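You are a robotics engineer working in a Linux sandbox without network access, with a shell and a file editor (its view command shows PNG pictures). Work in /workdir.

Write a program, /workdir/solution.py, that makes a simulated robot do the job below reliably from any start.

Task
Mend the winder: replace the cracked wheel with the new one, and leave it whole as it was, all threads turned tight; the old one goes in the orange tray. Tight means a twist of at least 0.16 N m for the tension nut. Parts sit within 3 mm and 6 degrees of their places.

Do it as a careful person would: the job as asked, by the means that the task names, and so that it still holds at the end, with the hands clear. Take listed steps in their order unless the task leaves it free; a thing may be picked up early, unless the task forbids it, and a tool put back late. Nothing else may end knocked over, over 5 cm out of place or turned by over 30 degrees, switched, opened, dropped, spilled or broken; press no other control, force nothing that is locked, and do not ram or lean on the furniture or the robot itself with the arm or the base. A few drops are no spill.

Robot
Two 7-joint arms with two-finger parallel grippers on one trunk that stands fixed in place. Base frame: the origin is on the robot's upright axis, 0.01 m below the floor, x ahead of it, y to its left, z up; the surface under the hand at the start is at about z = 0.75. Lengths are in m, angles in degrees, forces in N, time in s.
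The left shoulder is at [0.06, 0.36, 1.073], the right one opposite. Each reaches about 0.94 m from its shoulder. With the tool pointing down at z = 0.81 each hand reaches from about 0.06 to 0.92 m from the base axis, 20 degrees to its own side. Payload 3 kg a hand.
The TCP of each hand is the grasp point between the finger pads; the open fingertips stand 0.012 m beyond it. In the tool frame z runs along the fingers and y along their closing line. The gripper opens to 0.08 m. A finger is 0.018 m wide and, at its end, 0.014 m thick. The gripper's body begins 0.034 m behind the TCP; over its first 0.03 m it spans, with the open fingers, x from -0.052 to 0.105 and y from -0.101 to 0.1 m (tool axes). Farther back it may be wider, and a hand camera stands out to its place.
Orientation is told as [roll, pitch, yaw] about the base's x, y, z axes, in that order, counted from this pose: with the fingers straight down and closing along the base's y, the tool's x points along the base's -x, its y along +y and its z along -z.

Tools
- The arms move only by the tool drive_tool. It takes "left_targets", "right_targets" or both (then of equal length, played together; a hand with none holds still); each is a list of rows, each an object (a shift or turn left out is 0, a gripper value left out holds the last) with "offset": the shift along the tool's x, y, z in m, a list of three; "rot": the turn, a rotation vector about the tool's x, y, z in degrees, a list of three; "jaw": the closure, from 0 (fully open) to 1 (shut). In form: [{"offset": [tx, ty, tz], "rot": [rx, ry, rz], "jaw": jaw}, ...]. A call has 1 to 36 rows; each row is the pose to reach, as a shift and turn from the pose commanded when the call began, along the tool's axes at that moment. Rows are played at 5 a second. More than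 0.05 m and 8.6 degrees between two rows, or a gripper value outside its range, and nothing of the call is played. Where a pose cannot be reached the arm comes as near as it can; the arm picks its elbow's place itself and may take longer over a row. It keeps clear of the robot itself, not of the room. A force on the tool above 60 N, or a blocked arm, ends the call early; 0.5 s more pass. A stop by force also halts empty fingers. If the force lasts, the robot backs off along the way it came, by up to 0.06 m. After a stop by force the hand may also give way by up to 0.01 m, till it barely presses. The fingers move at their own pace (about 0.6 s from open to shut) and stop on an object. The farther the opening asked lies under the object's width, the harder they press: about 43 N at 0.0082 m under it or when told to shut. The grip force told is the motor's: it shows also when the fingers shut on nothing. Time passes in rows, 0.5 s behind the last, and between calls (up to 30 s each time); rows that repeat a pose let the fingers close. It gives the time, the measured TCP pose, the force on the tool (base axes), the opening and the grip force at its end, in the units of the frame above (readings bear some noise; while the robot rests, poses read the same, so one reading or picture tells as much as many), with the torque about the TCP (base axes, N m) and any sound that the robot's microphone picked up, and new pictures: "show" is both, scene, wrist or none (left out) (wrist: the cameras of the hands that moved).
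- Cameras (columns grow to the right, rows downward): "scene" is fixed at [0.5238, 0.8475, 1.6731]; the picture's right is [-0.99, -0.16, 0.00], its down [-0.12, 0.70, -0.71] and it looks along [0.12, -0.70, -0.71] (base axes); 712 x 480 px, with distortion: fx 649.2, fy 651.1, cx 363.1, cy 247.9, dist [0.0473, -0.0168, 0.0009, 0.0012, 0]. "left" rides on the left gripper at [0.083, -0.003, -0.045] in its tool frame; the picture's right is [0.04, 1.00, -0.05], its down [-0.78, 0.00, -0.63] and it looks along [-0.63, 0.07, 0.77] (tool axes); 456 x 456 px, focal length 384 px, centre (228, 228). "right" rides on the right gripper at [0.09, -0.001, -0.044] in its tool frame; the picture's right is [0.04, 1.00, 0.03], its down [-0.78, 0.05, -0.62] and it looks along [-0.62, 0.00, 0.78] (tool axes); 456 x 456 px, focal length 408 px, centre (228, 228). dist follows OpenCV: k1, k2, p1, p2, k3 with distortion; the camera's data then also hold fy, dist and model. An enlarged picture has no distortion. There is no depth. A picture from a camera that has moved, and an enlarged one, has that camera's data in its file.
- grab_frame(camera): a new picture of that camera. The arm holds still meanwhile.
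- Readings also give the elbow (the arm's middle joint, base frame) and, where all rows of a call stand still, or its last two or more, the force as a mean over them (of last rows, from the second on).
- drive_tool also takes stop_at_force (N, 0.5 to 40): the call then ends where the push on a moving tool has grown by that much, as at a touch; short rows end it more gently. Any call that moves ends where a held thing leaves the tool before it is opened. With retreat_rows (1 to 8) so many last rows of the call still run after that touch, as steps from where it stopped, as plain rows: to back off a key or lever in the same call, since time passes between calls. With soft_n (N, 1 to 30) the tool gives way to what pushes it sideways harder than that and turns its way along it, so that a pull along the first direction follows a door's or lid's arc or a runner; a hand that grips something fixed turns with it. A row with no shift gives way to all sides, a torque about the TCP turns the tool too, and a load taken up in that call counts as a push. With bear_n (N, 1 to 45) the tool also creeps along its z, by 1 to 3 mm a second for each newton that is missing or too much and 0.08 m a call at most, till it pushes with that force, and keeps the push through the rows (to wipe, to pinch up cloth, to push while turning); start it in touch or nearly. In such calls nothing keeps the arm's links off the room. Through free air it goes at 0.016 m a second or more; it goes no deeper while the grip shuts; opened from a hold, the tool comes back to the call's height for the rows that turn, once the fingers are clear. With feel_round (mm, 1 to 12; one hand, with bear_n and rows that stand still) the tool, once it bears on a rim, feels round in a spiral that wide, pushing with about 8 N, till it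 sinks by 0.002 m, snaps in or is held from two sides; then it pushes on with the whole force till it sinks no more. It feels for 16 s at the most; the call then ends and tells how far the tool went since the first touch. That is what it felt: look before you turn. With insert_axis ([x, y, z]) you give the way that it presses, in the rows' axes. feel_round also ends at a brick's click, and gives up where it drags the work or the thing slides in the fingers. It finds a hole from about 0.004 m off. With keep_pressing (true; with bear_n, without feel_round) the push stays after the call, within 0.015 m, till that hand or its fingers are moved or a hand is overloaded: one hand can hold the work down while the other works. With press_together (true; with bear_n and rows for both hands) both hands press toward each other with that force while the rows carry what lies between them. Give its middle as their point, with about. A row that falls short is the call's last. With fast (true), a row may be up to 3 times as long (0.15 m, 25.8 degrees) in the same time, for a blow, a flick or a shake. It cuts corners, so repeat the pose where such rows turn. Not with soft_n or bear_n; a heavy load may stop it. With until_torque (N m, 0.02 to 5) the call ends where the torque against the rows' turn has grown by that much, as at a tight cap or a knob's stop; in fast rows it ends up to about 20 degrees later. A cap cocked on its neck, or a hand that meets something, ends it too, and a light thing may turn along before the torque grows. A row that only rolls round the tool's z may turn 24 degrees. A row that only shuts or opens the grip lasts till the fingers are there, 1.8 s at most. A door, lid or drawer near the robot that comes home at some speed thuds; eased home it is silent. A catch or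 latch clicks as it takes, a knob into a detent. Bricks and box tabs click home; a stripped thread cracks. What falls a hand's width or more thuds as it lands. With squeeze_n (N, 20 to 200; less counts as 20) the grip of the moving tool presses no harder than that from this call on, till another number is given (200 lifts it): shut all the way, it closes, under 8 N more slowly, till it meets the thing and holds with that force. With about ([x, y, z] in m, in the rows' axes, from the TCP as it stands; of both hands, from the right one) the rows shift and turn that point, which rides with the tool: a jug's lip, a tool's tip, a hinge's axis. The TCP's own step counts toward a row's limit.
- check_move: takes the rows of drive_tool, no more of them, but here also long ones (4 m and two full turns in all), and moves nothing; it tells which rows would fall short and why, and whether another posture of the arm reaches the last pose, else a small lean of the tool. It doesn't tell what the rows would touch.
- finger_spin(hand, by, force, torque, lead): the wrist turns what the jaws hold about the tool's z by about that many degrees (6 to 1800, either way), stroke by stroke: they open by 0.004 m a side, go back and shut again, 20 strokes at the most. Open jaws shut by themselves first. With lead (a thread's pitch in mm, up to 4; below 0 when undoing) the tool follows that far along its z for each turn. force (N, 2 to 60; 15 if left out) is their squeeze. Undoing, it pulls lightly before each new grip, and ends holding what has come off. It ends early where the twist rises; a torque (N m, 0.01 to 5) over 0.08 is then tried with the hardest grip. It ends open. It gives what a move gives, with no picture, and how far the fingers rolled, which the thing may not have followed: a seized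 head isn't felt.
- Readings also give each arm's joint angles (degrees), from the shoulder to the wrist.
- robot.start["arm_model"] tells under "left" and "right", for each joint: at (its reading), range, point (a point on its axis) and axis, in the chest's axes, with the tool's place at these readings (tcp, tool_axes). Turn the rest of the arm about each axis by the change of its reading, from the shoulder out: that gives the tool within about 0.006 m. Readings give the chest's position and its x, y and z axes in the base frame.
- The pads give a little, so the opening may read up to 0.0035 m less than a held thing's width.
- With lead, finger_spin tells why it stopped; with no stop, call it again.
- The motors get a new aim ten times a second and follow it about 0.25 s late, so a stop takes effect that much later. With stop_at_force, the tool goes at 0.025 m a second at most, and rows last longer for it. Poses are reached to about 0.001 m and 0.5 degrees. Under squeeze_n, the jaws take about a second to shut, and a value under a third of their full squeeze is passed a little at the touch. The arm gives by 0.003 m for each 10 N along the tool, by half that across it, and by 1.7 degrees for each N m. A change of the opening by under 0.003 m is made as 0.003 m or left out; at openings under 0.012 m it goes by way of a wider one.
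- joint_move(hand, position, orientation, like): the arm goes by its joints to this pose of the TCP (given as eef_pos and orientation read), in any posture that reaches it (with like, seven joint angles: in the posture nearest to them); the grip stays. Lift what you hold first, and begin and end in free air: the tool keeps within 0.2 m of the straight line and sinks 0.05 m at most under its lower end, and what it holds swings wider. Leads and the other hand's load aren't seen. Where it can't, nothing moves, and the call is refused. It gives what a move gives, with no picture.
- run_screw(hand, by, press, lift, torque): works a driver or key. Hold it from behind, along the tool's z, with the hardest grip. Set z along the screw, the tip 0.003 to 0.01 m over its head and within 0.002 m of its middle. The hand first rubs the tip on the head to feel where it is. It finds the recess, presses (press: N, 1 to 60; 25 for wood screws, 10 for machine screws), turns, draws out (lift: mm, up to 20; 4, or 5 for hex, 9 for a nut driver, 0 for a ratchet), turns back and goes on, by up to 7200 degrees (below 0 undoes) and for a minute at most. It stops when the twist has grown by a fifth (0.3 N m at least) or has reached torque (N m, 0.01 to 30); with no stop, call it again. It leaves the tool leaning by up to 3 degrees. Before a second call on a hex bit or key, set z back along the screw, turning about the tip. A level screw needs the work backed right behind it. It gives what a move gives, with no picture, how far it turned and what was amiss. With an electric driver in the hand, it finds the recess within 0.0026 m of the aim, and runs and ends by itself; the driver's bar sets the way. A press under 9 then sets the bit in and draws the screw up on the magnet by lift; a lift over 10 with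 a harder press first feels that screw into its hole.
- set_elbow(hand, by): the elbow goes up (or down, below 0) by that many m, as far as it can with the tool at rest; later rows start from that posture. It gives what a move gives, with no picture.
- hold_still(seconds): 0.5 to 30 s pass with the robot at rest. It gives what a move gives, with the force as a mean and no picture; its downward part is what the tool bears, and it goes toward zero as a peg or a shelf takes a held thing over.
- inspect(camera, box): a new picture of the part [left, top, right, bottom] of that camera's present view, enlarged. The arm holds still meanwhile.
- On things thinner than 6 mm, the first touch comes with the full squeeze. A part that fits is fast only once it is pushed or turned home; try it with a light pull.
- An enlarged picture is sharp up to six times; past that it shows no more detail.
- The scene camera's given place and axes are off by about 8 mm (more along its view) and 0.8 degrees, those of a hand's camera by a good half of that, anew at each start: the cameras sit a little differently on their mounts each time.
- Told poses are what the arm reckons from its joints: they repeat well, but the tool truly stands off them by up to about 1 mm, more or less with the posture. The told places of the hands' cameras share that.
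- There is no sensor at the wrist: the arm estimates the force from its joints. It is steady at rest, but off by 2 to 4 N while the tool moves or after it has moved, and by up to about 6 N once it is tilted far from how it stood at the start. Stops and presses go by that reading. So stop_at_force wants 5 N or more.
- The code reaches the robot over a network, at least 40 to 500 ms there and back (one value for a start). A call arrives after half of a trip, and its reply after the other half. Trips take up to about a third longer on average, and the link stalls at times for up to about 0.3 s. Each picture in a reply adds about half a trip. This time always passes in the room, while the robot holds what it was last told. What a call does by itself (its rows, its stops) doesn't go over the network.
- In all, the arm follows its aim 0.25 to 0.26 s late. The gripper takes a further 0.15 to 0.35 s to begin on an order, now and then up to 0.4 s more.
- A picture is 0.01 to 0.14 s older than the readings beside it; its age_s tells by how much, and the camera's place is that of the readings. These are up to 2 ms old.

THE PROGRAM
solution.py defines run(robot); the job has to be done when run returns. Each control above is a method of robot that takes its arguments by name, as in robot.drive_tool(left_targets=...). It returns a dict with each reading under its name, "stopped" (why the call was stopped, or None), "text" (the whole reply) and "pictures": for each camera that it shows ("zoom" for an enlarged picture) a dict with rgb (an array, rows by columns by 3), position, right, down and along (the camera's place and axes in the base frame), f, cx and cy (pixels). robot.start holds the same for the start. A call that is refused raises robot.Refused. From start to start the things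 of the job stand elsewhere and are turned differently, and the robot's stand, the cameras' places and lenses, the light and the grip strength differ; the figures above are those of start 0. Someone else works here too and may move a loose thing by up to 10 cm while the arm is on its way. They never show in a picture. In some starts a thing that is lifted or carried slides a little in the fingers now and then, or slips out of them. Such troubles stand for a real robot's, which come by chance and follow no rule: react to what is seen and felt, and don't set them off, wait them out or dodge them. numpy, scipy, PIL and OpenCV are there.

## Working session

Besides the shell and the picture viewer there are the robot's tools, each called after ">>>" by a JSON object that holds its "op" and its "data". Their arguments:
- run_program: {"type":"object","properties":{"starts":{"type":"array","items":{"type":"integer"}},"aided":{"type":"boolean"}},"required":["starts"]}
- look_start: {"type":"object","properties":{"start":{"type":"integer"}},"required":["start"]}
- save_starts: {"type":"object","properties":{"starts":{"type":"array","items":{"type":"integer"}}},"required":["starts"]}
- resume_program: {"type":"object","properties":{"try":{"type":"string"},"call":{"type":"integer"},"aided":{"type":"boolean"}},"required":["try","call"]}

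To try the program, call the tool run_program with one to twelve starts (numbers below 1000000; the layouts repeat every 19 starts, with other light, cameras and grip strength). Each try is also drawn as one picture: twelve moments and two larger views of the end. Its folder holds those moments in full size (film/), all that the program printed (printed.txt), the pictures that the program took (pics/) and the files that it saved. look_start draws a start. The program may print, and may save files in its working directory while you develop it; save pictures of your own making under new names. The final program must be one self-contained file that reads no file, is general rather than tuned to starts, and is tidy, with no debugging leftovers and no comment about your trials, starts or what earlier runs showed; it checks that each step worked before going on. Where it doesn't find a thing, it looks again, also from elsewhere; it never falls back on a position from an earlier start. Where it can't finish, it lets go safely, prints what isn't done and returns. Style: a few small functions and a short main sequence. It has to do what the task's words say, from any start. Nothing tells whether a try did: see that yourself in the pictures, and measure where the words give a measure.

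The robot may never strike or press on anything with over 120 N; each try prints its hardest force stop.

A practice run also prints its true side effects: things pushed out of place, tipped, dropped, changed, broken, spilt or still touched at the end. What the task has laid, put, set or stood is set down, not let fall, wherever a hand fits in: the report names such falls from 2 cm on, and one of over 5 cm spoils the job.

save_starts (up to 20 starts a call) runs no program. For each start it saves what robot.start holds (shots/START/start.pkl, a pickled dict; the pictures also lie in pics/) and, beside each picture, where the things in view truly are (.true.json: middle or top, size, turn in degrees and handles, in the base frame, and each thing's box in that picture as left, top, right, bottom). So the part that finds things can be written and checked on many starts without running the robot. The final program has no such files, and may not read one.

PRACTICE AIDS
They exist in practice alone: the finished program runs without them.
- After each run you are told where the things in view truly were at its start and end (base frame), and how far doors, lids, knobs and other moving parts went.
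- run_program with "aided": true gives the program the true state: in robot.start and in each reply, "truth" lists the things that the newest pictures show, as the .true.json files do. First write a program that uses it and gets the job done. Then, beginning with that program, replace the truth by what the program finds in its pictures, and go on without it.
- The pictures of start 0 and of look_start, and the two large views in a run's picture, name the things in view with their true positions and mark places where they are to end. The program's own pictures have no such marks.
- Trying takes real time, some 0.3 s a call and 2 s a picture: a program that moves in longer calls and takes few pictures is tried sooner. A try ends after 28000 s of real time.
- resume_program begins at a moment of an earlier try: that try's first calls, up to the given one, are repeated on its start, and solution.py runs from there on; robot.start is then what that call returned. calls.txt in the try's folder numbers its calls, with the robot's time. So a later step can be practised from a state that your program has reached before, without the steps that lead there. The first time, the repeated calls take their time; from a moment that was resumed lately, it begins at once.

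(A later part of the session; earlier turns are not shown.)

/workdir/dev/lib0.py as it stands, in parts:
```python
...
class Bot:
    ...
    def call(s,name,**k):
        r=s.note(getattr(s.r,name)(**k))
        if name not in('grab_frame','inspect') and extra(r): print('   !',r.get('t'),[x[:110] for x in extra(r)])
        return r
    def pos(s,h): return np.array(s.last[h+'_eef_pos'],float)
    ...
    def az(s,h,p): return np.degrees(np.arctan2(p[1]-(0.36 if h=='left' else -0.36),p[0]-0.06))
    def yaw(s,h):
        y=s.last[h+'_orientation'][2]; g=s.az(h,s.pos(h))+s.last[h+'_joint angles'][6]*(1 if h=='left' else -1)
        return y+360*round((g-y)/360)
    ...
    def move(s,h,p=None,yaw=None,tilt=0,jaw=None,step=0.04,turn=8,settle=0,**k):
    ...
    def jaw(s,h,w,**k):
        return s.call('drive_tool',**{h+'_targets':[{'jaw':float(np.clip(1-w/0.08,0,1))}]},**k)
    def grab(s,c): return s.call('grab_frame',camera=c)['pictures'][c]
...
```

>>> {"op": "run_program", "data": {"starts": [4,5,6,7,9,12,14,16,18,24,26,33], "aided": true}}

```text
start 4: the program ran to its end; ended at 539 s after 183 calls; force stops 0; side effects: none; picture: runs/010_start4/film.png
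truly, at the start (base frame, m): bobbin winder middle [0.617, 0.012, 0.786], turned -55.0 degrees; new wheel middle [0.65, -0.219, 0.742], turned -125.0 degrees; pressure disc middle [0.617, 0.012, 0.804], turned -55.0 degrees; tension spring middle [0.617, 0.012, 0.817], turned -55.0 degrees; tension nut middle [0.617, 0.012, 0.834], turned -55.0 degrees; cracked wheel middle [0.617, 0.012, 0.793], turned -55.0 degrees; orange tray top [0.57, 0.212, 0.74], turned -86.0 degrees; orange tray middle [0.57, 0.212, 0.749], turned -86.0 degrees; binding nut middle [0.473, 0.384, 0.76], turned -76.0 degrees; binding strip middle [0.582, 0.411, 0.756], turned -76.0 degrees; card rest middle [0.521, 0.445, 0.744], turned -76.0 degrees; cone holder middle [0.779, -0.429, 0.752], turned -42.0 degrees
truly, at the end (base frame, m): bobbin winder middle [0.616, 0.011, 0.786], turned -64.0 degrees; new wheel middle [0.616, 0.011, 0.793], turned 159.0 degrees; pressure disc middle [0.616, 0.011, 0.804], turned -64.0 degrees; tension spring middle [0.616, 0.011, 0.817], turned 28.0 degrees; tension nut middle [0.616, 0.011, 0.834], turned 28.0 degrees; cracked wheel middle [0.57, 0.212, 0.746], turned -42.0 degrees; orange tray top [0.57, 0.212, 0.74], turned -86.0 degrees; orange tray middle [0.57, 0.212, 0.749], turned -86.0 degrees; leaflet middle [0.936, 0.056, 0.863], turned -62.0 degrees; card rest middle [0.521, 0.445, 0.744], turned -76.0 degrees; purple lining swatch middle [0.592, 0.512, 0.754], turned -76.0 degrees; binding strip middle [0.582, 0.411, 0.756], turned -76.0 degrees

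start 5: the program ran to its end; ended at 649 s after 218 calls; force stops 0; side effects: none; picture: runs/010_start5/film.png
truly, at the start (base frame, m): bobbin winder middle [0.421, 0.009, 0.784], turned -80.0 degrees; new wheel middle [0.646, -0.092, 0.74], turned 167.0 degrees; pressure disc middle [0.421, 0.009, 0.803], turned -80.0 degrees; tension spring middle [0.421, 0.009, 0.816], turned -80.0 degrees; tension nut middle [0.421, 0.009, 0.833], turned -80.0 degrees; cracked wheel middle [0.421, 0.009, 0.792], turned -80.0 degrees; orange tray top [0.574, 0.131, 0.737], turned -112.0 degrees; orange tray middle [0.574, 0.131, 0.745], turned -112.0 degrees; cone holder middle [0.662, -0.369, 0.751], turned -110.0 degrees; binding nut middle [0.419, 0.398, 0.756], turned -67.0 degrees; binding strip middle [0.533, 0.446, 0.753], turned -67.0 degrees; leaflet middle [0.842, 0.148, 0.863], turned -70.0 degrees; card rest middle [0.463, 0.464, 0.741], turned -67.0 degrees
truly, at the end (base frame, m): bobbin winder middle [0.421, 0.011, 0.784], turned -80.0 degrees; new wheel middle [0.421, 0.012, 0.792], turned -125.0 degrees; pressure disc middle [0.42, 0.011, 0.803], turned 63.0 degrees; tension spring middle [0.421, 0.012, 0.816], turned -34.0 degrees; tension nut middle [0.421, 0.011, 0.833], turned -158.0 degrees; cracked wheel middle [0.575, 0.132, 0.743], turned -106.0 degrees; orange tray top [0.574, 0.131, 0.737], turned -112.0 degrees; orange tray middle [0.574, 0.131, 0.745], turned -112.0 degrees; binding nut middle [0.419, 0.398, 0.756], turned -67.0 degrees

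start 6: the program ran to its end; ended at 620 s after 170 calls; force stops 2, the hardest at 143 N; side effects: none; picture: runs/010_start6/film.png
truly, at the start (base frame, m): bobbin winder middle [0.754, 0.055, 0.796], turned -82.0 degrees; new wheel middle [0.608, 0.122, 0.753], turned 69.0 degrees; pressure disc middle [0.754, 0.055, 0.814], turned -82.0 degrees; tension spring middle [0.754, 0.055, 0.827], turned -82.0 degrees; tension nut middle [0.754, 0.055, 0.844], turned -82.0 degrees; cracked wheel middle [0.754, 0.055, 0.804], turned -82.0 degrees; orange tray top [0.623, 0.251, 0.75], turned -88.0 degrees; binding nut middle [0.526, 0.465, 0.77], turned -104.0 degrees; orange tray middle [0.623, 0.251, 0.76], turned -88.0 degrees; binding strip middle [0.635, 0.438, 0.766], turned -104.0 degrees; card rest middle [0.595, 0.492, 0.754], turned -104.0 degrees; cream cotton swatch middle [0.547, 0.548, 0.764], turned -104.0 degrees; purple lining swatch middle [0.688, 0.513, 0.764], turned -104.0 degrees
truly, at the end (base frame, m): bobbin winder middle [0.757, 0.054, 0.796], turned -84.0 degrees; new wheel middle [0.758, 0.054, 0.804], turned 51.0 degrees; pressure disc middle [0.757, 0.054, 0.814], turned -70.0 degrees; tension spring middle [0.758, 0.054, 0.827], turned -92.0 degrees; tension nut middle [0.757, 0.054, 0.844], turned -75.0 degrees; cracked wheel middle [0.623, 0.251, 0.757], turned -101.0 degrees; orange tray top [0.623, 0.251, 0.75], turned -88.0 degrees; leaflet middle [0.964, 0.149, 0.872], turned -88.0 degrees; orange tray middle [0.623, 0.251, 0.76], turned -88.0 degrees

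start 7: the program ran to its end; ended at 651 s after 184 calls; force stops 0; side effects: none; picture: runs/010_start7/film.png
truly, at the start (base frame, m): bobbin winder middle [0.646, 0.209, 0.792], turned -30.0 degrees; new wheel middle [0.716, 0.065, 0.748], turned -106.0 degrees; pressure disc middle [0.646, 0.209, 0.809], turned -30.0 degrees; tension spring middle [0.646, 0.209, 0.822], turned -30.0 degrees; tension nut middle [0.646, 0.209, 0.839], turned -30.0 degrees; cracked wheel middle [0.646, 0.209, 0.799], turned -30.0 degrees; orange tray top [0.565, 0.382, 0.745], turned -63.0 degrees; binding strip middle [0.55, 0.543, 0.761], turned -99.0 degrees; orange tray middle [0.565, 0.382, 0.754], turned -63.0 degrees; card rest middle [0.506, 0.596, 0.749], turned -99.0 degrees; purple lining swatch middle [0.598, 0.629, 0.758], turned -99.0 degrees; cream cotton swatch middle [0.452, 0.651, 0.758], turned -99.0 degrees
truly, at the end (base frame, m): bobbin winder middle [0.646, 0.209, 0.792], turned -30.0 degrees; new wheel middle [0.646, 0.209, 0.799], turned -12.0 degrees; pressure disc middle [0.646, 0.209, 0.809], turned -65.0 degrees; tension spring middle [0.647, 0.209, 0.822], turned -120.0 degrees; tension nut middle [0.646, 0.209, 0.839], turned -61.0 degrees; cracked wheel middle [0.566, 0.382, 0.752], turned -87.0 degrees; orange tray top [0.565, 0.382, 0.745], turned -63.0 degrees; orange tray middle [0.565, 0.382, 0.754], turned -63.0 degrees; leaflet middle [0.906, 0.247, 0.871], turned -82.0 degrees; binding strip middle [0.55, 0.543, 0.761], turned -99.0 degrees

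start 9: the program ran to its end; ended at 543 s after 232 calls; force stops 6, the hardest at 182 N; side effects: none; picture: runs/010_start9/film.png
truly, at the start (base frame, m): bobbin winder middle [0.603, 0.007, 0.787], turned -91.0 degrees; new wheel middle [0.634, -0.146, 0.744], turned -168.0 degrees; pressure disc middle [0.603, 0.007, 0.805], turned -91.0 degrees; tension nut middle [0.603, 0.007, 0.834], turned -91.0 degrees; cracked wheel middle [0.603, 0.007, 0.794], turned -91.0 degrees; orange tray top [0.639, 0.209, 0.742], turned -74.0 degrees; cone holder middle [0.7, -0.514, 0.755], turned -101.0 degrees; orange tray middle [0.639, 0.209, 0.75], turned -74.0 degrees; binding nut middle [0.604, 0.432, 0.762], turned -107.0 degrees; cone holder middle [0.827, -0.531, 0.755], turned -101.0 degrees; cone pad middle [0.698, -0.587, 0.742], turned -92.0 degrees; binding strip middle [0.713, 0.398, 0.759], turned -107.0 degrees; card rest middle [0.676, 0.454, 0.746], turned -107.0 degrees; cream cotton swatch middle [0.63, 0.514, 0.756], turned -107.0 degrees; cone pad middle [0.788, -0.59, 0.742], turned -92.0 degrees; leaflet middle [0.879, 0.054, 0.875], turned -93.0 degrees
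truly, at the end (base frame, m): bobbin winder middle [0.601, 0.005, 0.787], turned -92.0 degrees; new wheel middle [0.601, 0.005, 0.794], turned -98.0 degrees; pressure disc middle [0.601, 0.005, 0.805], turned -158.0 degrees; tension nut middle [0.574, -0.018, 0.787], turned 128.0 degrees; cracked wheel middle [0.638, 0.21, 0.748], turned -100.0 degrees; orange tray top [0.64, 0.21, 0.742], turned -74.0 degrees; orange tray middle [0.64, 0.21, 0.75], turned -74.0 degrees; leaflet middle [0.879, 0.054, 0.875], turned -93.0 degrees

start 12: the program ran to its end; ended at 685 s after 194 calls; force stops 1, the hardest at 211 N; side effects: none; picture: runs/010_start12/film.png
truly, at the start (base frame, m): bobbin winder middle [0.677, -0.276, 0.795], turned -74.0 degrees; new wheel middle [0.621, -0.498, 0.751], turned -136.0 degrees; pressure disc middle [0.677, -0.276, 0.813], turned -74.0 degrees; tension spring middle [0.677, -0.276, 0.826], turned -74.0 degrees; tension nut middle [0.677, -0.276, 0.843], turned -74.0 degrees; cracked wheel middle [0.677, -0.276, 0.802], turned -74.0 degrees; orange tray top [0.666, -0.041, 0.748], turned -87.0 degrees; binding nut middle [0.697, 0.127, 0.767], turned -100.0 degrees; orange tray middle [0.666, -0.041, 0.756], turned -87.0 degrees; cream cotton swatch middle [0.713, 0.217, 0.762], turned -100.0 degrees; card rest middle [0.773, 0.16, 0.752], turned -100.0 degrees; binding strip middle [0.823, 0.105, 0.765], turned -100.0 degrees; purple lining swatch middle [0.876, 0.189, 0.762], turned -100.0 degrees
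truly, at the end (base frame, m): bobbin winder middle [0.677, -0.276, 0.795], turned -74.0 degrees; new wheel middle [0.677, -0.276, 0.802], turned -96.0 degrees; pressure disc middle [0.678, -0.276, 0.813], turned -147.0 degrees; tension spring middle [0.677, -0.276, 0.826], turned 19.0 degrees; tension nut middle [0.677, -0.276, 0.843], turned -148.0 degrees; cracked wheel middle [0.666, -0.042, 0.754], turned -62.0 degrees; orange tray top [0.666, -0.041, 0.748], turned -87.0 degrees; leaflet middle [0.891, -0.354, 0.88], turned -96.0 degrees; orange tray middle [0.666, -0.041, 0.756], turned -87.0 degrees

start 14: the program ran to its end; ended at 610 s after 174 calls; force stops 0; side effects: none; picture: runs/010_start14/film.png
truly, at the start (base frame, m): bobbin winder middle [0.703, 0.151, 0.799], turned -114.0 degrees; new wheel middle [0.597, 0.002, 0.753], turned -11.0 degrees; pressure disc middle [0.703, 0.151, 0.818], turned -114.0 degrees; tension spring middle [0.703, 0.151, 0.832], turned -114.0 degrees; tension nut middle [0.703, 0.151, 0.85], turned -114.0 degrees; cracked wheel middle [0.703, 0.151, 0.807], turned -114.0 degrees; orange tray top [0.581, 0.376, 0.75], turned -70.0 degrees; orange tray middle [0.581, 0.376, 0.759], turned -70.0 degrees; binding nut middle [0.54, 0.57, 0.769], turned -121.0 degrees; binding strip middle [0.643, 0.507, 0.766], turned -121.0 degrees; card rest middle [0.618, 0.571, 0.754], turned -121.0 degrees; cream cotton swatch middle [0.584, 0.641, 0.763], turned -121.0 degrees; purple lining swatch middle [0.717, 0.56, 0.763], turned -121.0 degrees
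truly, at the end (base frame, m): bobbin winder middle [0.702, 0.151, 0.799], turned -117.0 degrees; new wheel middle [0.703, 0.15, 0.807], turned -96.0 degrees; pressure disc middle [0.703, 0.151, 0.818], turned -118.0 degrees; tension spring middle [0.702, 0.151, 0.832], turned -118.0 degrees; tension nut middle [0.702, 0.151, 0.85], turned -79.0 degrees; cracked wheel middle [0.581, 0.377, 0.757], turned -88.0 degrees; orange tray top [0.581, 0.376, 0.75], turned -70.0 degrees; leaflet middle [0.937, 0.225, 0.886], turned -76.0 degrees; orange tray middle [0.581, 0.376, 0.759], turned -70.0 degrees; binding strip middle [0.643, 0.507, 0.766], turned -121.0 degrees

start 16: the program ran to its end; ended at 599 s after 173 calls; force stops 0; side effects: none; picture: runs/010_start16/film.png
truly, at the start (base frame, m): bobbin winder middle [0.555, -0.003, 0.786], turned -54.0 degrees; new wheel middle [0.73, -0.199, 0.741], turned 94.0 degrees; pressure disc middle [0.555, -0.003, 0.805], turned -54.0 degrees; tension spring middle [0.555, -0.003, 0.819], turned -54.0 degrees; tension nut middle [0.555, -0.003, 0.836], turned -54.0 degrees; cracked wheel middle [0.555, -0.003, 0.794], turned -54.0 degrees; orange tray top [0.561, 0.184, 0.738], turned -81.0 degrees; orange tray middle [0.561, 0.184, 0.746], turned -81.0 degrees; binding strip middle [0.624, 0.436, 0.754], turned -82.0 degrees; card rest middle [0.563, 0.47, 0.742], turned -82.0 degrees; cone holder middle [0.818, -0.462, 0.752], turned -71.0 degrees; cone pad middle [0.782, -0.572, 0.738], turned -80.0 degrees; leaflet middle [0.883, -0.021, 0.86], turned -92.0 degrees
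truly, at the end (base frame, m): bobbin winder middle [0.555, -0.003, 0.786], turned -55.0 degrees; new wheel middle [0.555, -0.004, 0.794], turned 76.0 degrees; pressure disc middle [0.555, -0.002, 0.805], turned -82.0 degrees; tension spring middle [0.556, -0.003, 0.819], turned -65.0 degrees; tension nut middle [0.555, -0.003, 0.836], turned 121.0 degrees; cracked wheel middle [0.561, 0.183, 0.744], turned -43.0 degrees; orange tray top [0.561, 0.184, 0.738], turned -81.0 degrees; orange tray middle [0.561, 0.184, 0.746], turned -81.0 degrees; leaflet middle [0.891, -0.021, 0.86], turned -91.0 degrees; card rest middle [0.563, 0.47, 0.742], turned -82.0 degrees; binding strip middle [0.624, 0.436, 0.754], turned -82.0 degrees

start 18: the program ran to its end; ended at 376 s after 134 calls; force stops 2, the hardest at 169 N; side effects: none; picture: runs/010_start18/film.png
truly, at the start (base frame, m): bobbin winder middle [0.554, -0.115, 0.8], turned -81.0 degrees; new wheel middle [0.458, -0.052, 0.755], turned 40.0 degrees; pressure disc middle [0.554, -0.115, 0.818], turned -81.0 degrees; tension spring middle [0.554, -0.115, 0.831], turned -81.0 degrees; tension nut middle [0.554, -0.115, 0.848], turned -81.0 degrees; cracked wheel middle [0.554, -0.115, 0.807], turned -81.0 degrees; orange tray top [0.586, 0.111, 0.753], turned -98.0 degrees; cone holder middle [0.564, -0.402, 0.765], turned -132.0 degrees; orange tray middle [0.586, 0.111, 0.762], turned -98.0 degrees; cone pad middle [0.567, -0.507, 0.753], turned -95.0 degrees; cone holder middle [0.735, -0.433, 0.765], turned -96.0 degrees; cone pad middle [0.657, -0.515, 0.753], turned -95.0 degrees; cone pad middle [0.559, -0.596, 0.753], turned -95.0 degrees
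truly, at the end (base frame, m): bobbin winder middle [0.557, -0.114, 0.8], turned -83.0 degrees; new wheel middle [0.458, -0.055, 0.755], turned 38.0 degrees; pressure disc middle [0.438, 0.079, 0.753], turned -101.0 degrees; tension spring middle [0.484, 0.079, 0.758], turned -124.0 degrees; cracked wheel middle [0.587, 0.111, 0.759], turned -48.0 degrees; orange tray top [0.586, 0.111, 0.753], turned -98.0 degrees; orange tray middle [0.586, 0.111, 0.762], turned -98.0 degrees; leaflet middle [0.88, 0.024, 0.882], turned -96.0 degrees; card rest middle [0.668, 0.518, 0.757], turned -103.0 degrees

start 24: the program ran to its end; ended at 677 s after 201 calls; force stops 0; side effects: none; picture: runs/010_start24/film.png
truly, at the start (base frame, m): bobbin winder middle [0.421, 0.009, 0.784], turned -80.0 degrees; new wheel middle [0.646, -0.092, 0.74], turned 167.0 degrees; pressure disc middle [0.421, 0.009, 0.803], turned -80.0 degrees; tension spring middle [0.421, 0.009, 0.816], turned -80.0 degrees; tension nut middle [0.421, 0.009, 0.833], turned -80.0 degrees; cracked wheel middle [0.421, 0.009, 0.792], turned -80.0 degrees; orange tray top [0.574, 0.131, 0.737], turned -112.0 degrees; orange tray middle [0.574, 0.131, 0.745], turned -112.0 degrees; binding strip middle [0.533, 0.446, 0.753], turned -67.0 degrees; leaflet middle [0.842, 0.148, 0.863], turned -70.0 degrees; card rest middle [0.463, 0.464, 0.741], turned -67.0 degrees; purple lining swatch middle [0.532, 0.541, 0.751], turned -67.0 degrees; cream cotton swatch middle [0.385, 0.479, 0.751], turned -67.0 degrees; cone holder middle [0.662, -0.369, 0.751], turned -110.0 degrees
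truly, at the end (base frame, m): bobbin winder middle [0.414, 0.02, 0.784], turned -113.0 degrees; new wheel middle [0.414, 0.019, 0.792], turned 148.0 degrees; pressure disc middle [0.415, 0.019, 0.803], turned -48.0 degrees; tension spring middle [0.416, 0.019, 0.816], turned 158.0 degrees; tension nut middle [0.414, 0.02, 0.833], turned 175.0 degrees; cracked wheel middle [0.572, 0.128, 0.743], turned -115.0 degrees; orange tray top [0.574, 0.131, 0.737], turned -112.0 degrees; orange tray middle [0.574, 0.131, 0.745], turned -112.0 degrees

start 26: the program ran to its end; ended at 491 s after 170 calls; force stops 0; side effects: none; picture: runs/010_start26/film.png
truly, at the start (base frame, m): bobbin winder middle [0.646, 0.209, 0.792], turned -30.0 degrees; new wheel middle [0.716, 0.065, 0.748], turned -106.0 degrees; pressure disc middle [0.646, 0.209, 0.809], turned -30.0 degrees; tension spring middle [0.646, 0.209, 0.822], turned -30.0 degrees; tension nut middle [0.646, 0.209, 0.839], turned -30.0 degrees; cracked wheel middle [0.646, 0.209, 0.799], turned -30.0 degrees; orange tray top [0.565, 0.382, 0.745], turned -63.0 degrees; orange tray middle [0.565, 0.382, 0.754], turned -63.0 degrees; binding nut middle [0.437, 0.56, 0.764], turned -99.0 degrees; binding strip middle [0.55, 0.543, 0.761], turned -99.0 degrees; card rest middle [0.506, 0.596, 0.749], turned -99.0 degrees; cream cotton swatch middle [0.452, 0.651, 0.758], turned -99.0 degrees; purple lining swatch middle [0.598, 0.629, 0.758], turned -99.0 degrees
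truly, at the end (base frame, m): bobbin winder middle [0.646, 0.21, 0.792], turned -30.0 degrees; new wheel middle [0.647, 0.211, 0.799], turned -11.0 degrees; pressure disc middle [0.646, 0.21, 0.809], turned -68.0 degrees; tension spring middle [0.646, 0.209, 0.822], turned -61.0 degrees; cracked wheel middle [0.565, 0.383, 0.752], turned -87.0 degrees; orange tray top [0.565, 0.382, 0.745], turned -63.0 degrees; orange tray middle [0.565, 0.382, 0.754], turned -63.0 degrees; leaflet middle [0.907, 0.247, 0.871], turned -82.0 degrees; binding strip middle [0.55, 0.543, 0.761], turned -99.0 degrees

start 33: the program ran to its end; ended at 609 s after 174 calls; force stops 0; side effects: none; picture: runs/010_start33/film.png
truly, at the start (base frame, m): bobbin winder middle [0.703, 0.151, 0.799], turned -114.0 degrees; new wheel middle [0.597, 0.002, 0.753], turned -11.0 degrees; pressure disc middle [0.703, 0.151, 0.818], turned -114.0 degrees; tension spring middle [0.703, 0.151, 0.832], turned -114.0 degrees; tension nut middle [0.703, 0.151, 0.85], turned -114.0 degrees; cracked wheel middle [0.703, 0.151, 0.807], turned -114.0 degrees; orange tray top [0.581, 0.376, 0.75], turned -70.0 degrees; orange tray middle [0.581, 0.376, 0.759], turned -70.0 degrees; binding nut middle [0.54, 0.57, 0.769], turned -121.0 degrees; binding strip middle [0.643, 0.507, 0.766], turned -121.0 degrees; card rest middle [0.618, 0.571, 0.754], turned -121.0 degrees; cream cotton swatch middle [0.584, 0.641, 0.763], turned -121.0 degrees; cone holder middle [0.781, -0.324, 0.763], turned -59.0 degrees; purple lining swatch middle [0.717, 0.56, 0.763], turned -121.0 degrees; cone holder middle [0.876, -0.29, 0.763], turned -128.0 degrees
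truly, at the end (base frame, m): bobbin winder middle [0.703, 0.151, 0.799], turned -117.0 degrees; new wheel middle [0.703, 0.151, 0.807], turned -95.0 degrees; pressure disc middle [0.704, 0.15, 0.818], turned -117.0 degrees; tension spring middle [0.705, 0.15, 0.832], turned -117.0 degrees; tension nut middle [0.703, 0.151, 0.85], turned -80.0 degrees; cracked wheel middle [0.58, 0.376, 0.757], turned -88.0 degrees; orange tray top [0.582, 0.376, 0.75], turned -70.0 degrees; leaflet middle [0.937, 0.225, 0.886], turned -76.0 degrees; orange tray middle [0.582, 0.376, 0.759], turned -70.0 degrees; binding strip middle [0.643, 0.507, 0.766], turned -121.0 degrees
```

```bash
cd /workdir; ls runs/010_start4; for s in 4 5 6 7 9 12 14 16 18 24 26 33; do f=$(find runs/010_start$s -name log.txt); echo "== $s $(grep -m1 hand $f | cut -c1-10) $(grep real $f | tail -1 | cut -c1-9)"; grep -n "left the tool\|sound\|MOVED\|passed its\|BLOCKED\|TILTED\|felt t\|out of reach\|moved prepick\|moved over" $f | sed 's/; the commanded.*//; s/(the readings.*//; s/stopped in row//; s/the force on the tool//;s/M \[[^]]*\]//' | head -12 | cut -c1-140; done
```

```text
calls.txt
film
film.png
log.txt
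pics
printed.txt
solution.py
== 4 hand right real 532.
55:    moved over ('tension spring', [0.558, -0.237, 0.745], -65.0, 0, [0.736, 0.754]) tcp-c [-0.0068  0.0045  0.1302]
56:   MOVED
== 5 hand left  real 584.
49:   ! 353.7 [' 5 (left hand): the held thing left the tool
54:   ! 376.0 [' 5 (left hand): the held thing left the tool
68:    moved over ('tension spring', [0.66, -0.037, 0.742], -117.0, 0, [0.733, 0.751]) tcp-c [-0.0188  0.0511  0.1308]
69:   MOVED
== 6 hand left  real 619.
19:   ! 269.2 [' 3 (left hand):  passed its limit at 143 N 
28:   ! 288.4 [' 3 (left hand):  passed its limit at 73 N 
58:    moved over ('tension spring', [0.619, 0.249, 0.78], -160.0, 0, [0.771, 0.789]) tcp-c [0.0042 0.0013 0.1053]
72:felt t 382.3 [0.7553, 0.0534, 0.8229] [-0.1, -0.5, 8.3] F [-1.1, 1.1, -0.2]  w 0.0304 20.3
== 7 hand left  real 617.
70:    moved over ('tension nut', [0.562, 0.072, 0.749], -57.0, 0, [0.742, 0.757]) tcp-c [ 0.013  -0.0071  0.1326]
71:   MOVED
== 9 hand left  real 267.
13:   ! 248.0 [' 3 (left hand):  passed its limit at 82 N 
22:   ! 267.4 [' 3 (left hand):  passed its limit at 104 N 
27:    moved over ('pressure disc', [0.602, 0.008, 0.805], -99.0, 0, [0.801, 0.809]) tcp-c [ 0.0023 -0.0011  0.0737]
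32:   ! 287.3 [' 3 (left hand):  passed its limit at 171 N 
44:   ! 307.4 [' 3 (left hand):  passed its limit at 182 N 
70:felt t 369.9 [0.6005, 0.0046, 0.8066] [-0.4, -0.2, -1.7] F [-0.6, -1.0, 1.4]  w 0.0365 23.6
85:TILTED ('tension spring', [0.567, 0.025, 0.788], -6.0, 90, [0.78, 0.796])
88:    moved over ('tension nut', [0.575, -0.019, 0.787], 129.0, 0, [0.78, 0.795]) tcp-c [-0.0077  0.0438  0.0909]
89:    moved over ('tension spring', [0.569, 0.025, 0.788], -23.0, 90, [0.78, 0.796]) tcp-c [-0.0017 -0.0002  0.0899]
100:felt t 451.5 [0.61, 0.0074, 0.8485] [0.1, 0.0, -2.1] F [4.2, 3.4, 2.8]  w 0.0226 20.4
112:   ! 492.7 [' 3 (left hand):  passed its limit at 73 N 
118:   ! 515.0 [' 3 (left hand):  passed its limit at 60 N 
== 12 hand right real 678.
27:   ! 291.4 [' 3 (right hand):  passed its limit at 211 N 
42:    moved over ('new wheel', [0.616, -0.495, 0.751], -136.0, 0, [0.744, 0.757]) tcp-c [ 0.0055 -0.0028  0.1329]
43:   MOVED
45:    moved over ('new wheel', [0.62, -0.497, 0.751], -137.0, 0, [0.744, 0.757]) tcp-c [-0.0039  0.0019  0.1331]
46:   MOVED
78:    moved over ('leaflet', [0.891, -0.354, 0.88], -96.0, 0, [0.744, 1.016]) tcp-c [-0.1838 -0.1892  0.0049]
== 14 hand left  real 589.
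== 16 hand right real 538.
64:    moved over ('leaflet', [0.891, -0.021, 0.86], -91.0, 0, [0.734, 0.986]) tcp-c [-0.1599 -0.0719  0.0146]
== 18 hand right real 250.
24:    moved prepick ('tension nut', [0.485, 0.132, 0.756], 145.0, 0, [0.749, 0.764]) tcp-c [-0.0021 -0.053   0.0577]
25:    moved over ('tension nut', [0.504, 0.153, 0.756], 145.0, 0, [0.749, 0.764]) tcp-c [ 0.0493 -0.2682  0.1338]
41:   ! 304.6 [' 4 (right hand):  passed its limit at 169 N 
55:    moved over ('new wheel', [0.458, -0.055, 0.755], 38.0, 0, [0.749, 0.762]) tcp-c [0.0003 0.0027 0.1338]
56:   ! 369.7 [' 4 (right hand):  passed its limit at 60 N 
== 24 hand left  real 612.
40:    moved over ('new wheel', [0.686, -0.055, 0.74], 158.0, 0, [0.733, 0.746]) tcp-c [-0.0402 -0.0372  0.1327]
41:   MOVED
56:   ! 387.1 ['heard: thud', ' 4 (left hand): the held thing left the tool
== 26 hand left  real 428.
== 33 hand left  real 580.
```

```bash
cd /workdir && cat > dev/lg.sh <<'E'
# usage: lg.sh run from to
sed -n "$2,$3p" runs/$1/log.txt | sed 's/stopped in row [0-9]* ([a-z]* hand): the force on the tool changed.*/TOUCH/; s/; the commanded.*//; s/(the readings.*//; s/M \[[^]]*\]//' | cut -c1-${4:-170}
E
chmod +x dev/lg.sh; echo 24; dev/lg.sh 010_start24 42 200 | grep -v "^prefit\|TOUCH\|^lifted\|^grip" | cut -c1-150 | tail -42; echo 26; dev/lg.sh 010_start26 70 200; echo 5; dev/lg.sh 010_start5 47 57
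```

```text
24
    moved lifted ('pressure disc', [0.552, -0.133, 0.864], -106.0, 0, [0.86, 0.868]) tcp-c [-0.0002  0.0008  0.0088]
    moved carried ('pressure disc', [0.42, 0.013, 0.863], -15.0, 0, [0.859, 0.868]) tcp-c [-0.0006 -0.0006  0.0097]
fit pressure disc t 422.5 [0.419, 0.012, 0.8119] [-0.1, 0.1, 9.8] F [-0.5, 1.1, 0.8]  w 0.0319 20.3
   above seat 0.0001
    moved fit ('pressure disc', [0.419, 0.012, 0.803], -15.0, 0, [0.799, 0.807]) tcp-c [0.     0.     0.0089]
    moved lifted ('tension spring', [0.654, 0.013, 0.867], -120.0, 0, [0.857, 0.876]) tcp-c [-0.0005 -0.0004  0.0059]
    moved carried ('tension spring', [0.419, 0.014, 0.866], -169.0, 0, [0.857, 0.876]) tcp-c [-0.0009 -0.0003  0.0067]
fit tension spring t 460.5 [0.4195, 0.0128, 0.8223] [-0.3, -0.2, 9.9] F [-0.6, 1.3, -1.6]  w 0.0158 21.5
   above seat 0.0004
    moved fit ('tension spring', [0.42, 0.013, 0.816], -169.0, 0, [0.807, 0.825]) tcp-c [-0.0005 -0.0002  0.0063]
    moved lifted ('tension nut', [0.579, -0.002, 0.867], 63.0, 0, [0.859, 0.875]) tcp-c [0.0006 0.0001 0.0057]
    moved carried ('tension nut', [0.419, 0.013, 0.867], 108.0, 0, [0.859, 0.875]) tcp-c [-0.0001  0.      0.0058]
fit tension nut t 496.8 [0.419, 0.0133, 0.8461] [0.0, 0.1, 10.2] F [-0.5, -0.4, 0.6]  w 0.0279 22.2
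   above seat 0.0077
    moved fit ('tension nut', [0.419, 0.013, 0.84], 108.0, 0, [0.833, 0.848]) tcp-c [0.     0.0003 0.0061]
real 416.2021234035492
   ! 563.5 ['fingers rolled: 1180.0', 'strokes: 7']
spin t 563.5 [0.4182, 0.0137, 0.8425] [0.8, 0.3, 89.5] F [-1.5, 0.2, 0.5]  w 0.044 0.1
    moved spin ('tension nut', [0.418, 0.014, 0.837], 8.0, 0, [0.829, 0.845]) tcp-c [ 0.0002 -0.0003  0.0055]
('tension nut', [0.418, 0.014, 0.837], 8.0, 0, [0.829, 0.845]) ('bobbin winder', [0.418, 0.014, 0.784], -80.0, 0, [0.733, 0.836])
   ! 627.6 ['fingers rolled: 900.0', 'strokes: 6']
spin t 627.6 [0.4148, 0.0178, 0.8394] [0.3, -0.3, 88.6] F [-1.0, 0.5, -0.4]  w 0.0434 0.0
    moved spin ('bobbin winder', [0.414, 0.017, 0.784], -83.0, 0, [0.733, 0.836]) tcp-c [0.0008 0.0008 0.0554]
    moved spin ('new wheel', [0.414, 0.016, 0.792], 178.0, 0, [0.785, 0.799]) tcp-c [0.0008 0.0018 0.0474]
    moved spin ('pressure disc', [0.415, 0.016, 0.803], -19.0, 0, [0.799, 0.807]) tcp-c [-0.0002  0.0018  0.0364]
    moved spin ('tension spring', [0.416, 0.017, 0.816], -172.0, 0, [0.807, 0.825]) tcp-c [-0.0012  0.0008  0.0234]
    moved spin ('tension nut', [0.414, 0.017, 0.834], -167.0, 0, [0.827, 0.842]) tcp-c [0.0008 0.0008 0.0054]
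('tension nut', [0.414, 0.017, 0.834], -167.0, 0, [0.827, 0.842]) ('bobbin winder', [0.414, 0.017, 0.784], -83.0, 0, [0.733, 0.836])
   ! 674.6 ['fingers rolled: 371.0', 'strokes: 5', 'stopped: the twist at the wrist rose to the torque asked for']
spin t 674.6 [0.4136, 0.0181, 0.8376] [-0.8, 1.0, -108.7] F [-0.5, -0.2, 0.2]  w 0.0425 0.0
    moved spin ('bobbin winder', [0.414, 0.02, 0.784], -113.0, 0, [0.733, 0.836]) tcp-c [-0.0004 -0.0019  0.0536]
    moved spin ('new wheel', [0.414, 0.019, 0.792], 148.0, 0, [0.785, 0.799]) tcp-c [-0.0004 -0.0009  0.0456]
    moved spin ('pressure disc', [0.415, 0.019, 0.803], -48.0, 0, [0.799, 0.807]) tcp-c [-0.0014 -0.0009  0.0346]
    moved spin ('tension spring', [0.416, 0.019, 0.816], 158.0, 0, [0.807, 0.825]) tcp-c [-0.0024 -0.0009  0.0216]
    moved spin ('tension nut', [0.414, 0.02, 0.833], 175.0, 0, [0.826, 0.841]) tcp-c [-0.0004 -0.0019  0.0046]
('tension nut', [0.414, 0.02, 0.833], 175.0, 0, [0.826, 0.841]) ('bobbin winder', [0.414, 0.02, 0.784], -113.0, 0, [0.733, 0.836])
('tension nut', [0.414, 0.02, 0.833], 175.0, 0, [0.826, 0.841])
('tension spring', [0.416, 0.019, 0.816], 158.0, 0, [0.807, 0.825])
('pressure disc', [0.415, 0.019, 0.803], -48.0, 0, [0.799, 0.807])
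('cracked wheel', [0.572, 0.128, 0.743], -115.0, 0, [0.737, 0.75])
('new wheel', [0.414, 0.019, 0.792], 148.0, 0, [0.785, 0.799])
real 612.0139226913452
26
lifted t 455.5 [0.7256, 0.352, 0.8814] [-0.2, 0.1, -90.7] F [1.4, 0.1, -0.6]  w 0.0269 24.1
    moved lifted ('tension nut', [0.727, 0.352, 0.874], -68.0, 1, [0.867, 0.882]) tcp-c [-0.0014  0.      0.0074]
    moved carried ('tension nut', [0.648, 0.213, 0.875], 83.0, 1, [0.867, 0.883]) tcp-c [-0.0011 -0.0027  0.0073]
prefit t 462.4 [0.6455, 0.2101, 0.8586] [0.0, 0.2, 60.4] F [0.7, -2.6, 0.4]  w 0.0269 24.1
   ! 463.8 ['TOUCH
fit tension nut t 463.8 [0.6457, 0.2098, 0.8558] [0.0, 0.2, 60.4] F [1.6, -1.7, 1.4]  w 0.0269 24.6
   above seat 0.0113
    moved fit ('tension nut', [0.647, 0.212, 0.849], 83.0, 1, [0.841, 0.857]) tcp-c [-0.0013 -0.0022  0.0068]
real 401.97805070877075
   ! 488.6 ['fingers rolled: 300.0', 'strokes: 2', 'stopped: the grip shut on nothing']
spin t 488.6 [0.6453, 0.2104, 0.8533] [-0.2, 0.0, -59.8] F [1.6, -1.4, 0.3]  w 0.0 4.4
    moved spin ('tension nut', [0.643, 0.316, 0.749], 74.0, 0, [0.742, 0.757]) tcp-c [ 0.0023 -0.1056  0.1043]
('tension nut', [0.643, 0.316, 0.749], 74.0, 0, [0.742, 0.757]) ('bobbin winder', [0.646, 0.21, 0.792], -30.0, 0, [0.742, 0.841])
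('tension nut', [0.643, 0.316, 0.749], 74.0, 0, [0.742, 0.757])
('tension spring', [0.646, 0.209, 0.822], -61.0, 0, [0.813, 0.831])
('pressure disc', [0.646, 0.21, 0.809], -68.0, 0, [0.805, 0.813])
('cracked wheel', [0.565, 0.383, 0.752], -87.0, 0, [0.745, 0.758])
('new wheel', [0.647, 0.211, 0.799], -11.0, 0, [0.792, 0.805])
real 428.3652620315552
5
grip pressure disc t 341.0 [0.5817, -0.1525, 0.7468] [-0.2, 0.1, 5.4] F [-1.0, 0.8, 2.9]  w 0.0318 24.0
grip pressure disc t 351.7 [0.5817, -0.1514, 0.7456] [0.2, 0.0, -84.4] F [-2.2, 0.3, 1.8]  w 0.0317 23.6
   ! 353.7 ['stopped in row 5 (left hand): the held thing left the tool
lifted t 353.7 [0.582, -0.152, 0.8501] [-0.1, 0.2, -84.4] F [-1.0, 1.3, 0.5]  w 0.0142 0.0
    moved lifted ('pressure disc', [0.57, -0.159, 0.737], -161.0, 0, [0.733, 0.741]) tcp-c [0.012  0.007  0.1131]
grip pressure disc t 363.2 [0.5697, -0.1584, 0.7457] [0.0, -0.4, 4.5] F [-1.2, 1.0, 0.7]  w 0.032 24.3
grip pressure disc t 374.1 [0.5702, -0.1581, 0.7466] [-0.1, 0.0, -85.4] F [-1.5, 0.8, 1.6]  w 0.031 23.0
   ! 376.0 ['stopped in row 5 (left hand): the held thing left the tool
lifted t 376.0 [0.5696, -0.1586, 0.8566] [0.3, 0.1, -85.5] F [-1.4, 1.5, 0.7]  w 0.0162 0.1
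    moved lifted ('pressure disc', [0.593, -0.136, 0.737], 60.0, 180, [0.733, 0.741]) tcp-c [-0.0234 -0.0226  0.1196]
grip pressure disc t 383.2 [0.5928, -0.1364, 0.7471] [0.1, -0.2, -82.9] F [-1.4, 0.6, 1.6]  w 0.0307 23.4
```

```bash
cd /workdir && dev/lg.sh 010_start6 16 21;  dev/lg.sh 010_start12 24 29; dev/lg.sh 010_start18 17 26; echo; grep -h "moved carried\|moved lifted" runs/010_start*/log.txt | python3 -c "
import sys,re
import numpy as np
from collections import defaultdict
D=defaultdict(list)
for l in sys.stdin:
    m=re.search(r\"moved (\w+) \('([a-z ]+)', \[.*?\], (\S+), (\d+),.*tcp-c \[(.*)\]\",l)
    d=np.array(m[5].split(),float)
    if np.linalg.norm(d)<0.03: D[m[2]].append((round(np.hypot(d[0],d[1])*1000,1),round(d[2]*1000,1),int(m[4])))
for k,v in D.items():
    v=np.array(v); med=np.median(v,0); print(k,len(v),med,[tuple(x.tolist()) for x in v if x[0]>1.3 or abs(x[1]-med[1])>1.5 or x[2]>1])
"
```

```text
grip tension spring t 262.6 [0.7542, 0.0547, 0.833] [0.1, 0.3, 8.2] F [-0.2, -1.0, 0.6]  w 0.0161 22.6
lifted t 265.7 [0.7546, 0.0545, 0.8857] [0.1, 0.3, 8.2] F [-0.8, 0.2, -0.8]  w 0.0161 22.2
    moved lifted ('tension spring', [0.754, 0.054, 0.88], -82.0, 0, [0.871, 0.888]) tcp-c [0.0006 0.0005 0.0057]
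   ! 269.2 ['stopped in row 3 (left hand): the force on the tool passed its limit at 143 N 
   ! 270.6 ['TOUCH
put tension spring t 270.6 [0.7533, 0.0549, 0.8302] [0.0, -0.3, -23.5] F [-0.8, -0.3, 1.2]  w 0.0164 24.3
lifted t 287.6 [0.6767, -0.2768, 0.8833] [-0.1, 0.1, 16.4] F [-0.8, 1.0, 0.0]  w 0.0318 21.2
    moved lifted ('pressure disc', [0.678, -0.276, 0.875], -74.0, 0, [0.871, 0.879]) tcp-c [-0.0013 -0.0008  0.0083]
    moved carried ('pressure disc', [0.677, -0.273, 0.875], -82.0, 0, [0.871, 0.879]) tcp-c [-0.0003  0.0005  0.0094]
   ! 291.4 ['stopped in row 3 (right hand): the force on the tool passed its limit at 211 N 
   ! 292.8 ['TOUCH
put pressure disc t 292.8 [0.6771, -0.2708, 0.8213] [0.1, -0.1, 7.9] F [1.5, 2.3, 0.7]  w 0.02 20.7
lifted t 243.7 [0.5534, -0.115, 0.8887] [0.1, -0.3, 8.9] F [0.4, 0.6, 0.6]  w 0.0165 21.6
    moved lifted ('tension spring', [0.554, -0.116, 0.883], -81.0, 0, [0.873, 0.892]) tcp-c [-0.0006  0.001   0.0057]
    moved carried ('tension spring', [0.484, 0.081, 0.883], -124.0, 0, [0.874, 0.892]) tcp-c [-0.0004 -0.0005  0.0059]
   ! 249.2 ['TOUCH
put tension spring t 249.2 [0.4831, 0.0798, 0.764] [-0.2, 0.1, -33.8] F [0.6, -0.6, 0.2]  w 0.0165 20.8
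    moved put ('tension spring', [0.484, 0.079, 0.758], -124.0, 0, [0.749, 0.767]) tcp-c [-0.0011  0.      0.0557]
    moved put ('tension nut', [0.446, 0.087, 0.756], 145.0, 0, [0.749, 0.764]) tcp-c [ 0.0369 -0.008   0.0577]
    moved prepick ('tension nut', [0.485, 0.132, 0.756], 145.0, 0, [0.749, 0.764]) tcp-c [-0.0021 -0.053   0.0577]
    moved over ('tension nut', [0.504, 0.153, 0.756], 145.0, 0, [0.749, 0.764]) tcp-c [ 0.0493 -0.2682  0.1338]
grip pressure disc t 259.1 [0.5535, -0.1147, 0.8277] [0.1, -0.3, 9.3] F [-0.1, -1.8, 0.8]  w 0.0319 23.2

tension nut 32 [0.65 5.75 0.  ] [(1.4, 5.4, 0.0), (1.4, 7.4, 1.0), (2.9, 7.3, 1.0), (1.0, 3.0, 1.0), (0.7, 7.9, 1.0), (0.9, 7.8, 1.0), (0.5, 7.3, 1.0)]
tension spring 50 [0.8 5.9 0. ] [(0.3, 4.3, 1.0), (1.4, 5.2, 0.0), (1.4, 6.1, 0.0), (1.7, 6.5, 0.0), (0.9, -3.1, 0.0), (2.0, -11.2, 0.0), (7.6, -10.8, 0.0), (3.8, -4.8, 0.0), (6.8, -3.9, 0.0), (1.6, 5.5, 0.0), (0.7, 7.3, 90.0), (0.7, 6.8, 90.0)]
pressure disc 55 [0.7 9.2 0. ] [(1.5, 8.3, 0.0), (0.7, 1.4, 0.0), (1.2, 1.5, 1.0), (1.8, 9.2, 0.0), (1.4, 9.5, 0.0), (0.3, 10.8, 1.0), (1.4, 8.2, 179.0), (1.4, 9.2, 180.0), (0.2, 1.8, 0.0), (0.6, 1.2, 0.0), (1.7, 8.7, 0.0), (1.5, 8.4, 0.0), (1.6, 9.4, 1.0), (0.5, 1.3, 1.0), (1.4, 1.6, 1.0)]
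cracked wheel 24 [ 0.6  12.35  0.  ] [(1.4, 12.6, 0.0), (1.5, 12.9, 0.0), (1.5, 12.2, 0.0), (1.4, 11.6, 1.0)]
new wheel 22 [ 0.7 12.3  0. ] [(2.2, 12.9, 0.0)]
```

```bash
cd /workdir && cat dev/lib0.py - > solution.py <<'E'
def run(robot):
    b=Bot(robot); T=b.T
    C=lambda n:np.array(b.truth[n]['centre'])
    w=b.truth['bobbin winder']; s=w['size'][0]/0.19; z0=w['foot_top_z'][0]
    h='left' if w['centre'][1]>0 else 'right'; o='left' if h=='right' else 'right'
    b.move(o,[0.38,0.5 if o=='left' else -0.5,1.1])
    A=C('bobbin winder')*[1,1,0]; y0=b.az(h,A)
    def st(tag):
        b.grab(h); l=b.last
        print(tag,'t',l['t'],'hand %.1f'%b.yaw(h),'z %.4f'%(b.pos(h)[2]-z0),'Fz',l[h+'_force'][2],'Mz',l[h+'_moment'][2],'g',l[h+'_finger_force'],'nut',b.truth['tension nut']['yaw']-b.truth['bobbin winder']['yaw'],'winder',b.truth['bobbin winder']['yaw'])
    b.move(h,A+Z*(z0+0.15),y0,jaw=0.42); b.move(h,A+Z*(z0+0.09*s+0.014),settle=2); st('start')
    b.call('finger_spin',hand=h,by=-270,lead=-1.0,force=25); st('undone')
    b.call('finger_spin',hand=h,by=720,lead=1.0,force=25); st('snug')
    b.move(h,None,y0+70); b.jaw(h,0,squeeze_n=200); st('grip')
    b.call('drive_tool',**{h+'_targets':[{}]*4},bear_n=15,keep_pressing=True); st('press')
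    for tq in [0.2,0.2,0.2,0.2]:
        b.call('drive_tool',**{h+'_targets':[{'rot':[0,0,1.5*i]} for i in range(1,31)]},bear_n=15,until_torque=tq,keep_pressing=True); st(f'turn {tq}')
    b.jaw(h,0.044); st('open')
    b.move(h,A+Z*(z0+0.09*s+0.014),y0-30); b.jaw(h,0); st('grip')
    for i in range(9):
        b.call('drive_tool',**{h+'_targets':[{'rot':[0,0,-2*i]} for i in range(1,6)]+[{'rot':[0,0,-10]}]*2},bear_n=15,keep_pressing=True); st(f'back')
    for i in range(14):
        b.call('drive_tool',**{h+'_targets':[{'rot':[0,0,2*i]} for i in range(1,6)]+[{'rot':[0,0,10]}]*2},bear_n=15,keep_pressing=True); st(f'fwd')
    b.jaw(h,0.044); st('open')
E
```

```text
(no output)
```

>>> {"op": "run_program", "data": {"starts": [24], "aided": true}}

```text
start 24: the program ran to its end; ended at 164 s after 74 calls; force stops 0; side effects: the hand isn't clear of winder wheel old; picture: runs/011_start24/film.png
truly, at the start (base frame, m): bobbin winder middle [0.421, 0.009, 0.784], turned -80.0 degrees; new wheel middle [0.646, -0.092, 0.74], turned 167.0 degrees; pressure disc middle [0.421, 0.009, 0.803], turned -80.0 degrees; tension spring middle [0.421, 0.009, 0.816], turned -80.0 degrees; tension nut middle [0.421, 0.009, 0.833], turned -80.0 degrees; cracked wheel middle [0.421, 0.009, 0.792], turned -80.0 degrees; orange tray top [0.574, 0.131, 0.737], turned -112.0 degrees; orange tray middle [0.574, 0.131, 0.745], turned -112.0 degrees; binding strip middle [0.533, 0.446, 0.753], turned -67.0 degrees; leaflet middle [0.842, 0.148, 0.863], turned -70.0 degrees; card rest middle [0.463, 0.464, 0.741], turned -67.0 degrees; purple lining swatch middle [0.532, 0.541, 0.751], turned -67.0 degrees; cream cotton swatch middle [0.385, 0.479, 0.751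], turned -67.0 degrees; cone holder middle [0.662, -0.369, 0.751], turned -110.0 degrees
truly, at the end (base frame, m): bobbin winder middle [0.423, 0.01, 0.784], turned -117.0 degrees; new wheel middle [0.646, -0.092, 0.74], turned 167.0 degrees; pressure disc middle [0.423, 0.01, 0.803], turned -117.0 degrees; tension spring middle [0.423, 0.01, 0.816], turned -117.0 degrees; tension nut middle [0.423, 0.01, 0.833], turned -117.0 degrees; cracked wheel middle [0.423, 0.01, 0.792], turned -117.0 degrees; orange tray top [0.574, 0.131, 0.737], turned -112.0 degrees; orange tray middle [0.574, 0.131, 0.745], turned -112.0 degrees; binding nut middle [0.419, 0.398, 0.756], turned -67.0 degrees; leaflet middle [0.842, 0.148, 0.863], turned -70.0 degrees
d 22.2 z 0.1057 Fz 0.4 Mz -0.04 g 35.7 nut 0.0 winder -113.0
   ! 85.0 ['stopped in row 3 (left hand): the torque grew by the amount asked; the commanded pose is now the measured one']
turn 0.2 t 85.0 hand 21.6 z 0.1057 Fz -0.1 Mz -0.03 g 35.9 nut 0.0 winder -113.0
   ! 86.9 ['stopped in row 3 (left hand): the torque grew by the amount asked; the commanded pose is now the measured one']
turn 0.2 t 86.9 hand 21.1 z 0.1059 Fz -1.0 Mz -0.02 g 35.8 nut 0.0 winder -113.0
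open t 89.0 hand 21.1 z 0.1059 Fz -1.0 Mz 0.03 g 0.0 nut 0.0 winder -113.0
grip t 95.0 hand -74.1 z 0.1060 Fz -1.6 Mz 0.12 g 35.8 nut 0.0 winder -113.0
back t 97.9 hand -64.2 z 0.1060 Fz 16.9 Mz -0.08 g 36.0 nut 9.0 winder -113.0
back t 100.8 hand -54.0 z 0.1060 Fz 12.4 Mz -0.01 g 36.5 nut 19.0 winder -113.0
back t 103.7 hand -44.1 z 0.1061 Fz 13.1 Mz 0.04 g 35.8 nut 28.0 winder -113.0
back t 106.6 hand -33.9 z 0.1062 Fz 14.4 Mz -0.05 g 36.2 nut 38.0 winder -113.0
back t 109.5 hand -24.0 z 0.1060 Fz 14.7 Mz 0.03 g 35.7 nut 48.0 winder -113.0
back t 112.3 hand -13.9 z 0.1060 Fz 15.3 Mz -0.08 g 35.8 nut 57.0 winder -113.0
back t 115.2 hand -3.9 z 0.1060 Fz 14.8 Mz -0.09 g 36.0 nut 66.0 winder -113.0
back t 118.1 hand 6.0 z 0.1060 Fz 14.7 Mz -0.04 g 35.9 nut 76.0 winder -113.0
back t 120.9 hand 16.1 z 0.1059 Fz 15.3 Mz -0.03 g 35.9 nut 85.0 winder -113.0
fwd t 123.8 hand 6.0 z 0.1059 Fz 15.7 Mz -0.13 g 36.2 nut 75.0 winder -113.0
fwd t 126.7 hand -4.0 z 0.1058 Fz 14.5 Mz -0.01 g 36.4 nut 64.0 winder -113.0
fwd t 129.6 hand -13.7 z 0.1058 Fz 14.8 Mz 0.11 g 36.1 nut 55.0 winder -113.0
fwd t 132.5 hand -23.6 z 0.1058 Fz 14.2 Mz -0.04 g 36.3 nut 45.0 winder -113.0
fwd t 135.3 hand -33.8 z 0.1058 Fz 14.9 Mz -0.02 g 36.1 nut 34.0 winder -113.0
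fwd t 138.2 hand -43.7 z 0.1059 Fz 16.6 Mz 0.06 g 36.2 nut 24.0 winder -113.0
fwd t 141.1 hand -53.6 z 0.1059 Fz 14.2 Mz 0.1 g 35.8 nut 15.0 winder -113.0
fwd t 144.0 hand -63.3 z 0.1059 Fz 14.1 Mz 0.14 g 36.0 nut 5.0 winder -113.0
fwd t 146.9 hand -72.2 z 0.1057 Fz 14.2 Mz 0.85 g 35.9 nut 0.0 winder -114.0
fwd t 149.8 hand -83.0 z 0.1047 Fz 14.0 Mz 0.61 g 35.9 nut 0.0 winder -114.0
fwd t 152.7 hand -93.1 z 0.1033 Fz 15.2 Mz 0.45 g 35.9 nut 0.0 winder -114.0
fwd t 155.7 hand -102.8 z 0.1028 Fz 13.5 Mz 0.78 g 35.7 nut -1.0 winder -114.0
fwd t 158.6 hand -112.8 z 0.1029 Fz 14.0 Mz 0.74 g 36.1 nut 0.0 winder -116.0
fwd t 161.5 hand -122.8 z 0.1029 Fz 17.1 Mz 0.64 g 35.9 nut 0.0 winder -117.0
open t 163.6 hand -123.9 z 0.0953 Fz 0.3 Mz 0.0 g 0.0 nut 0.0 winder -117.0
```

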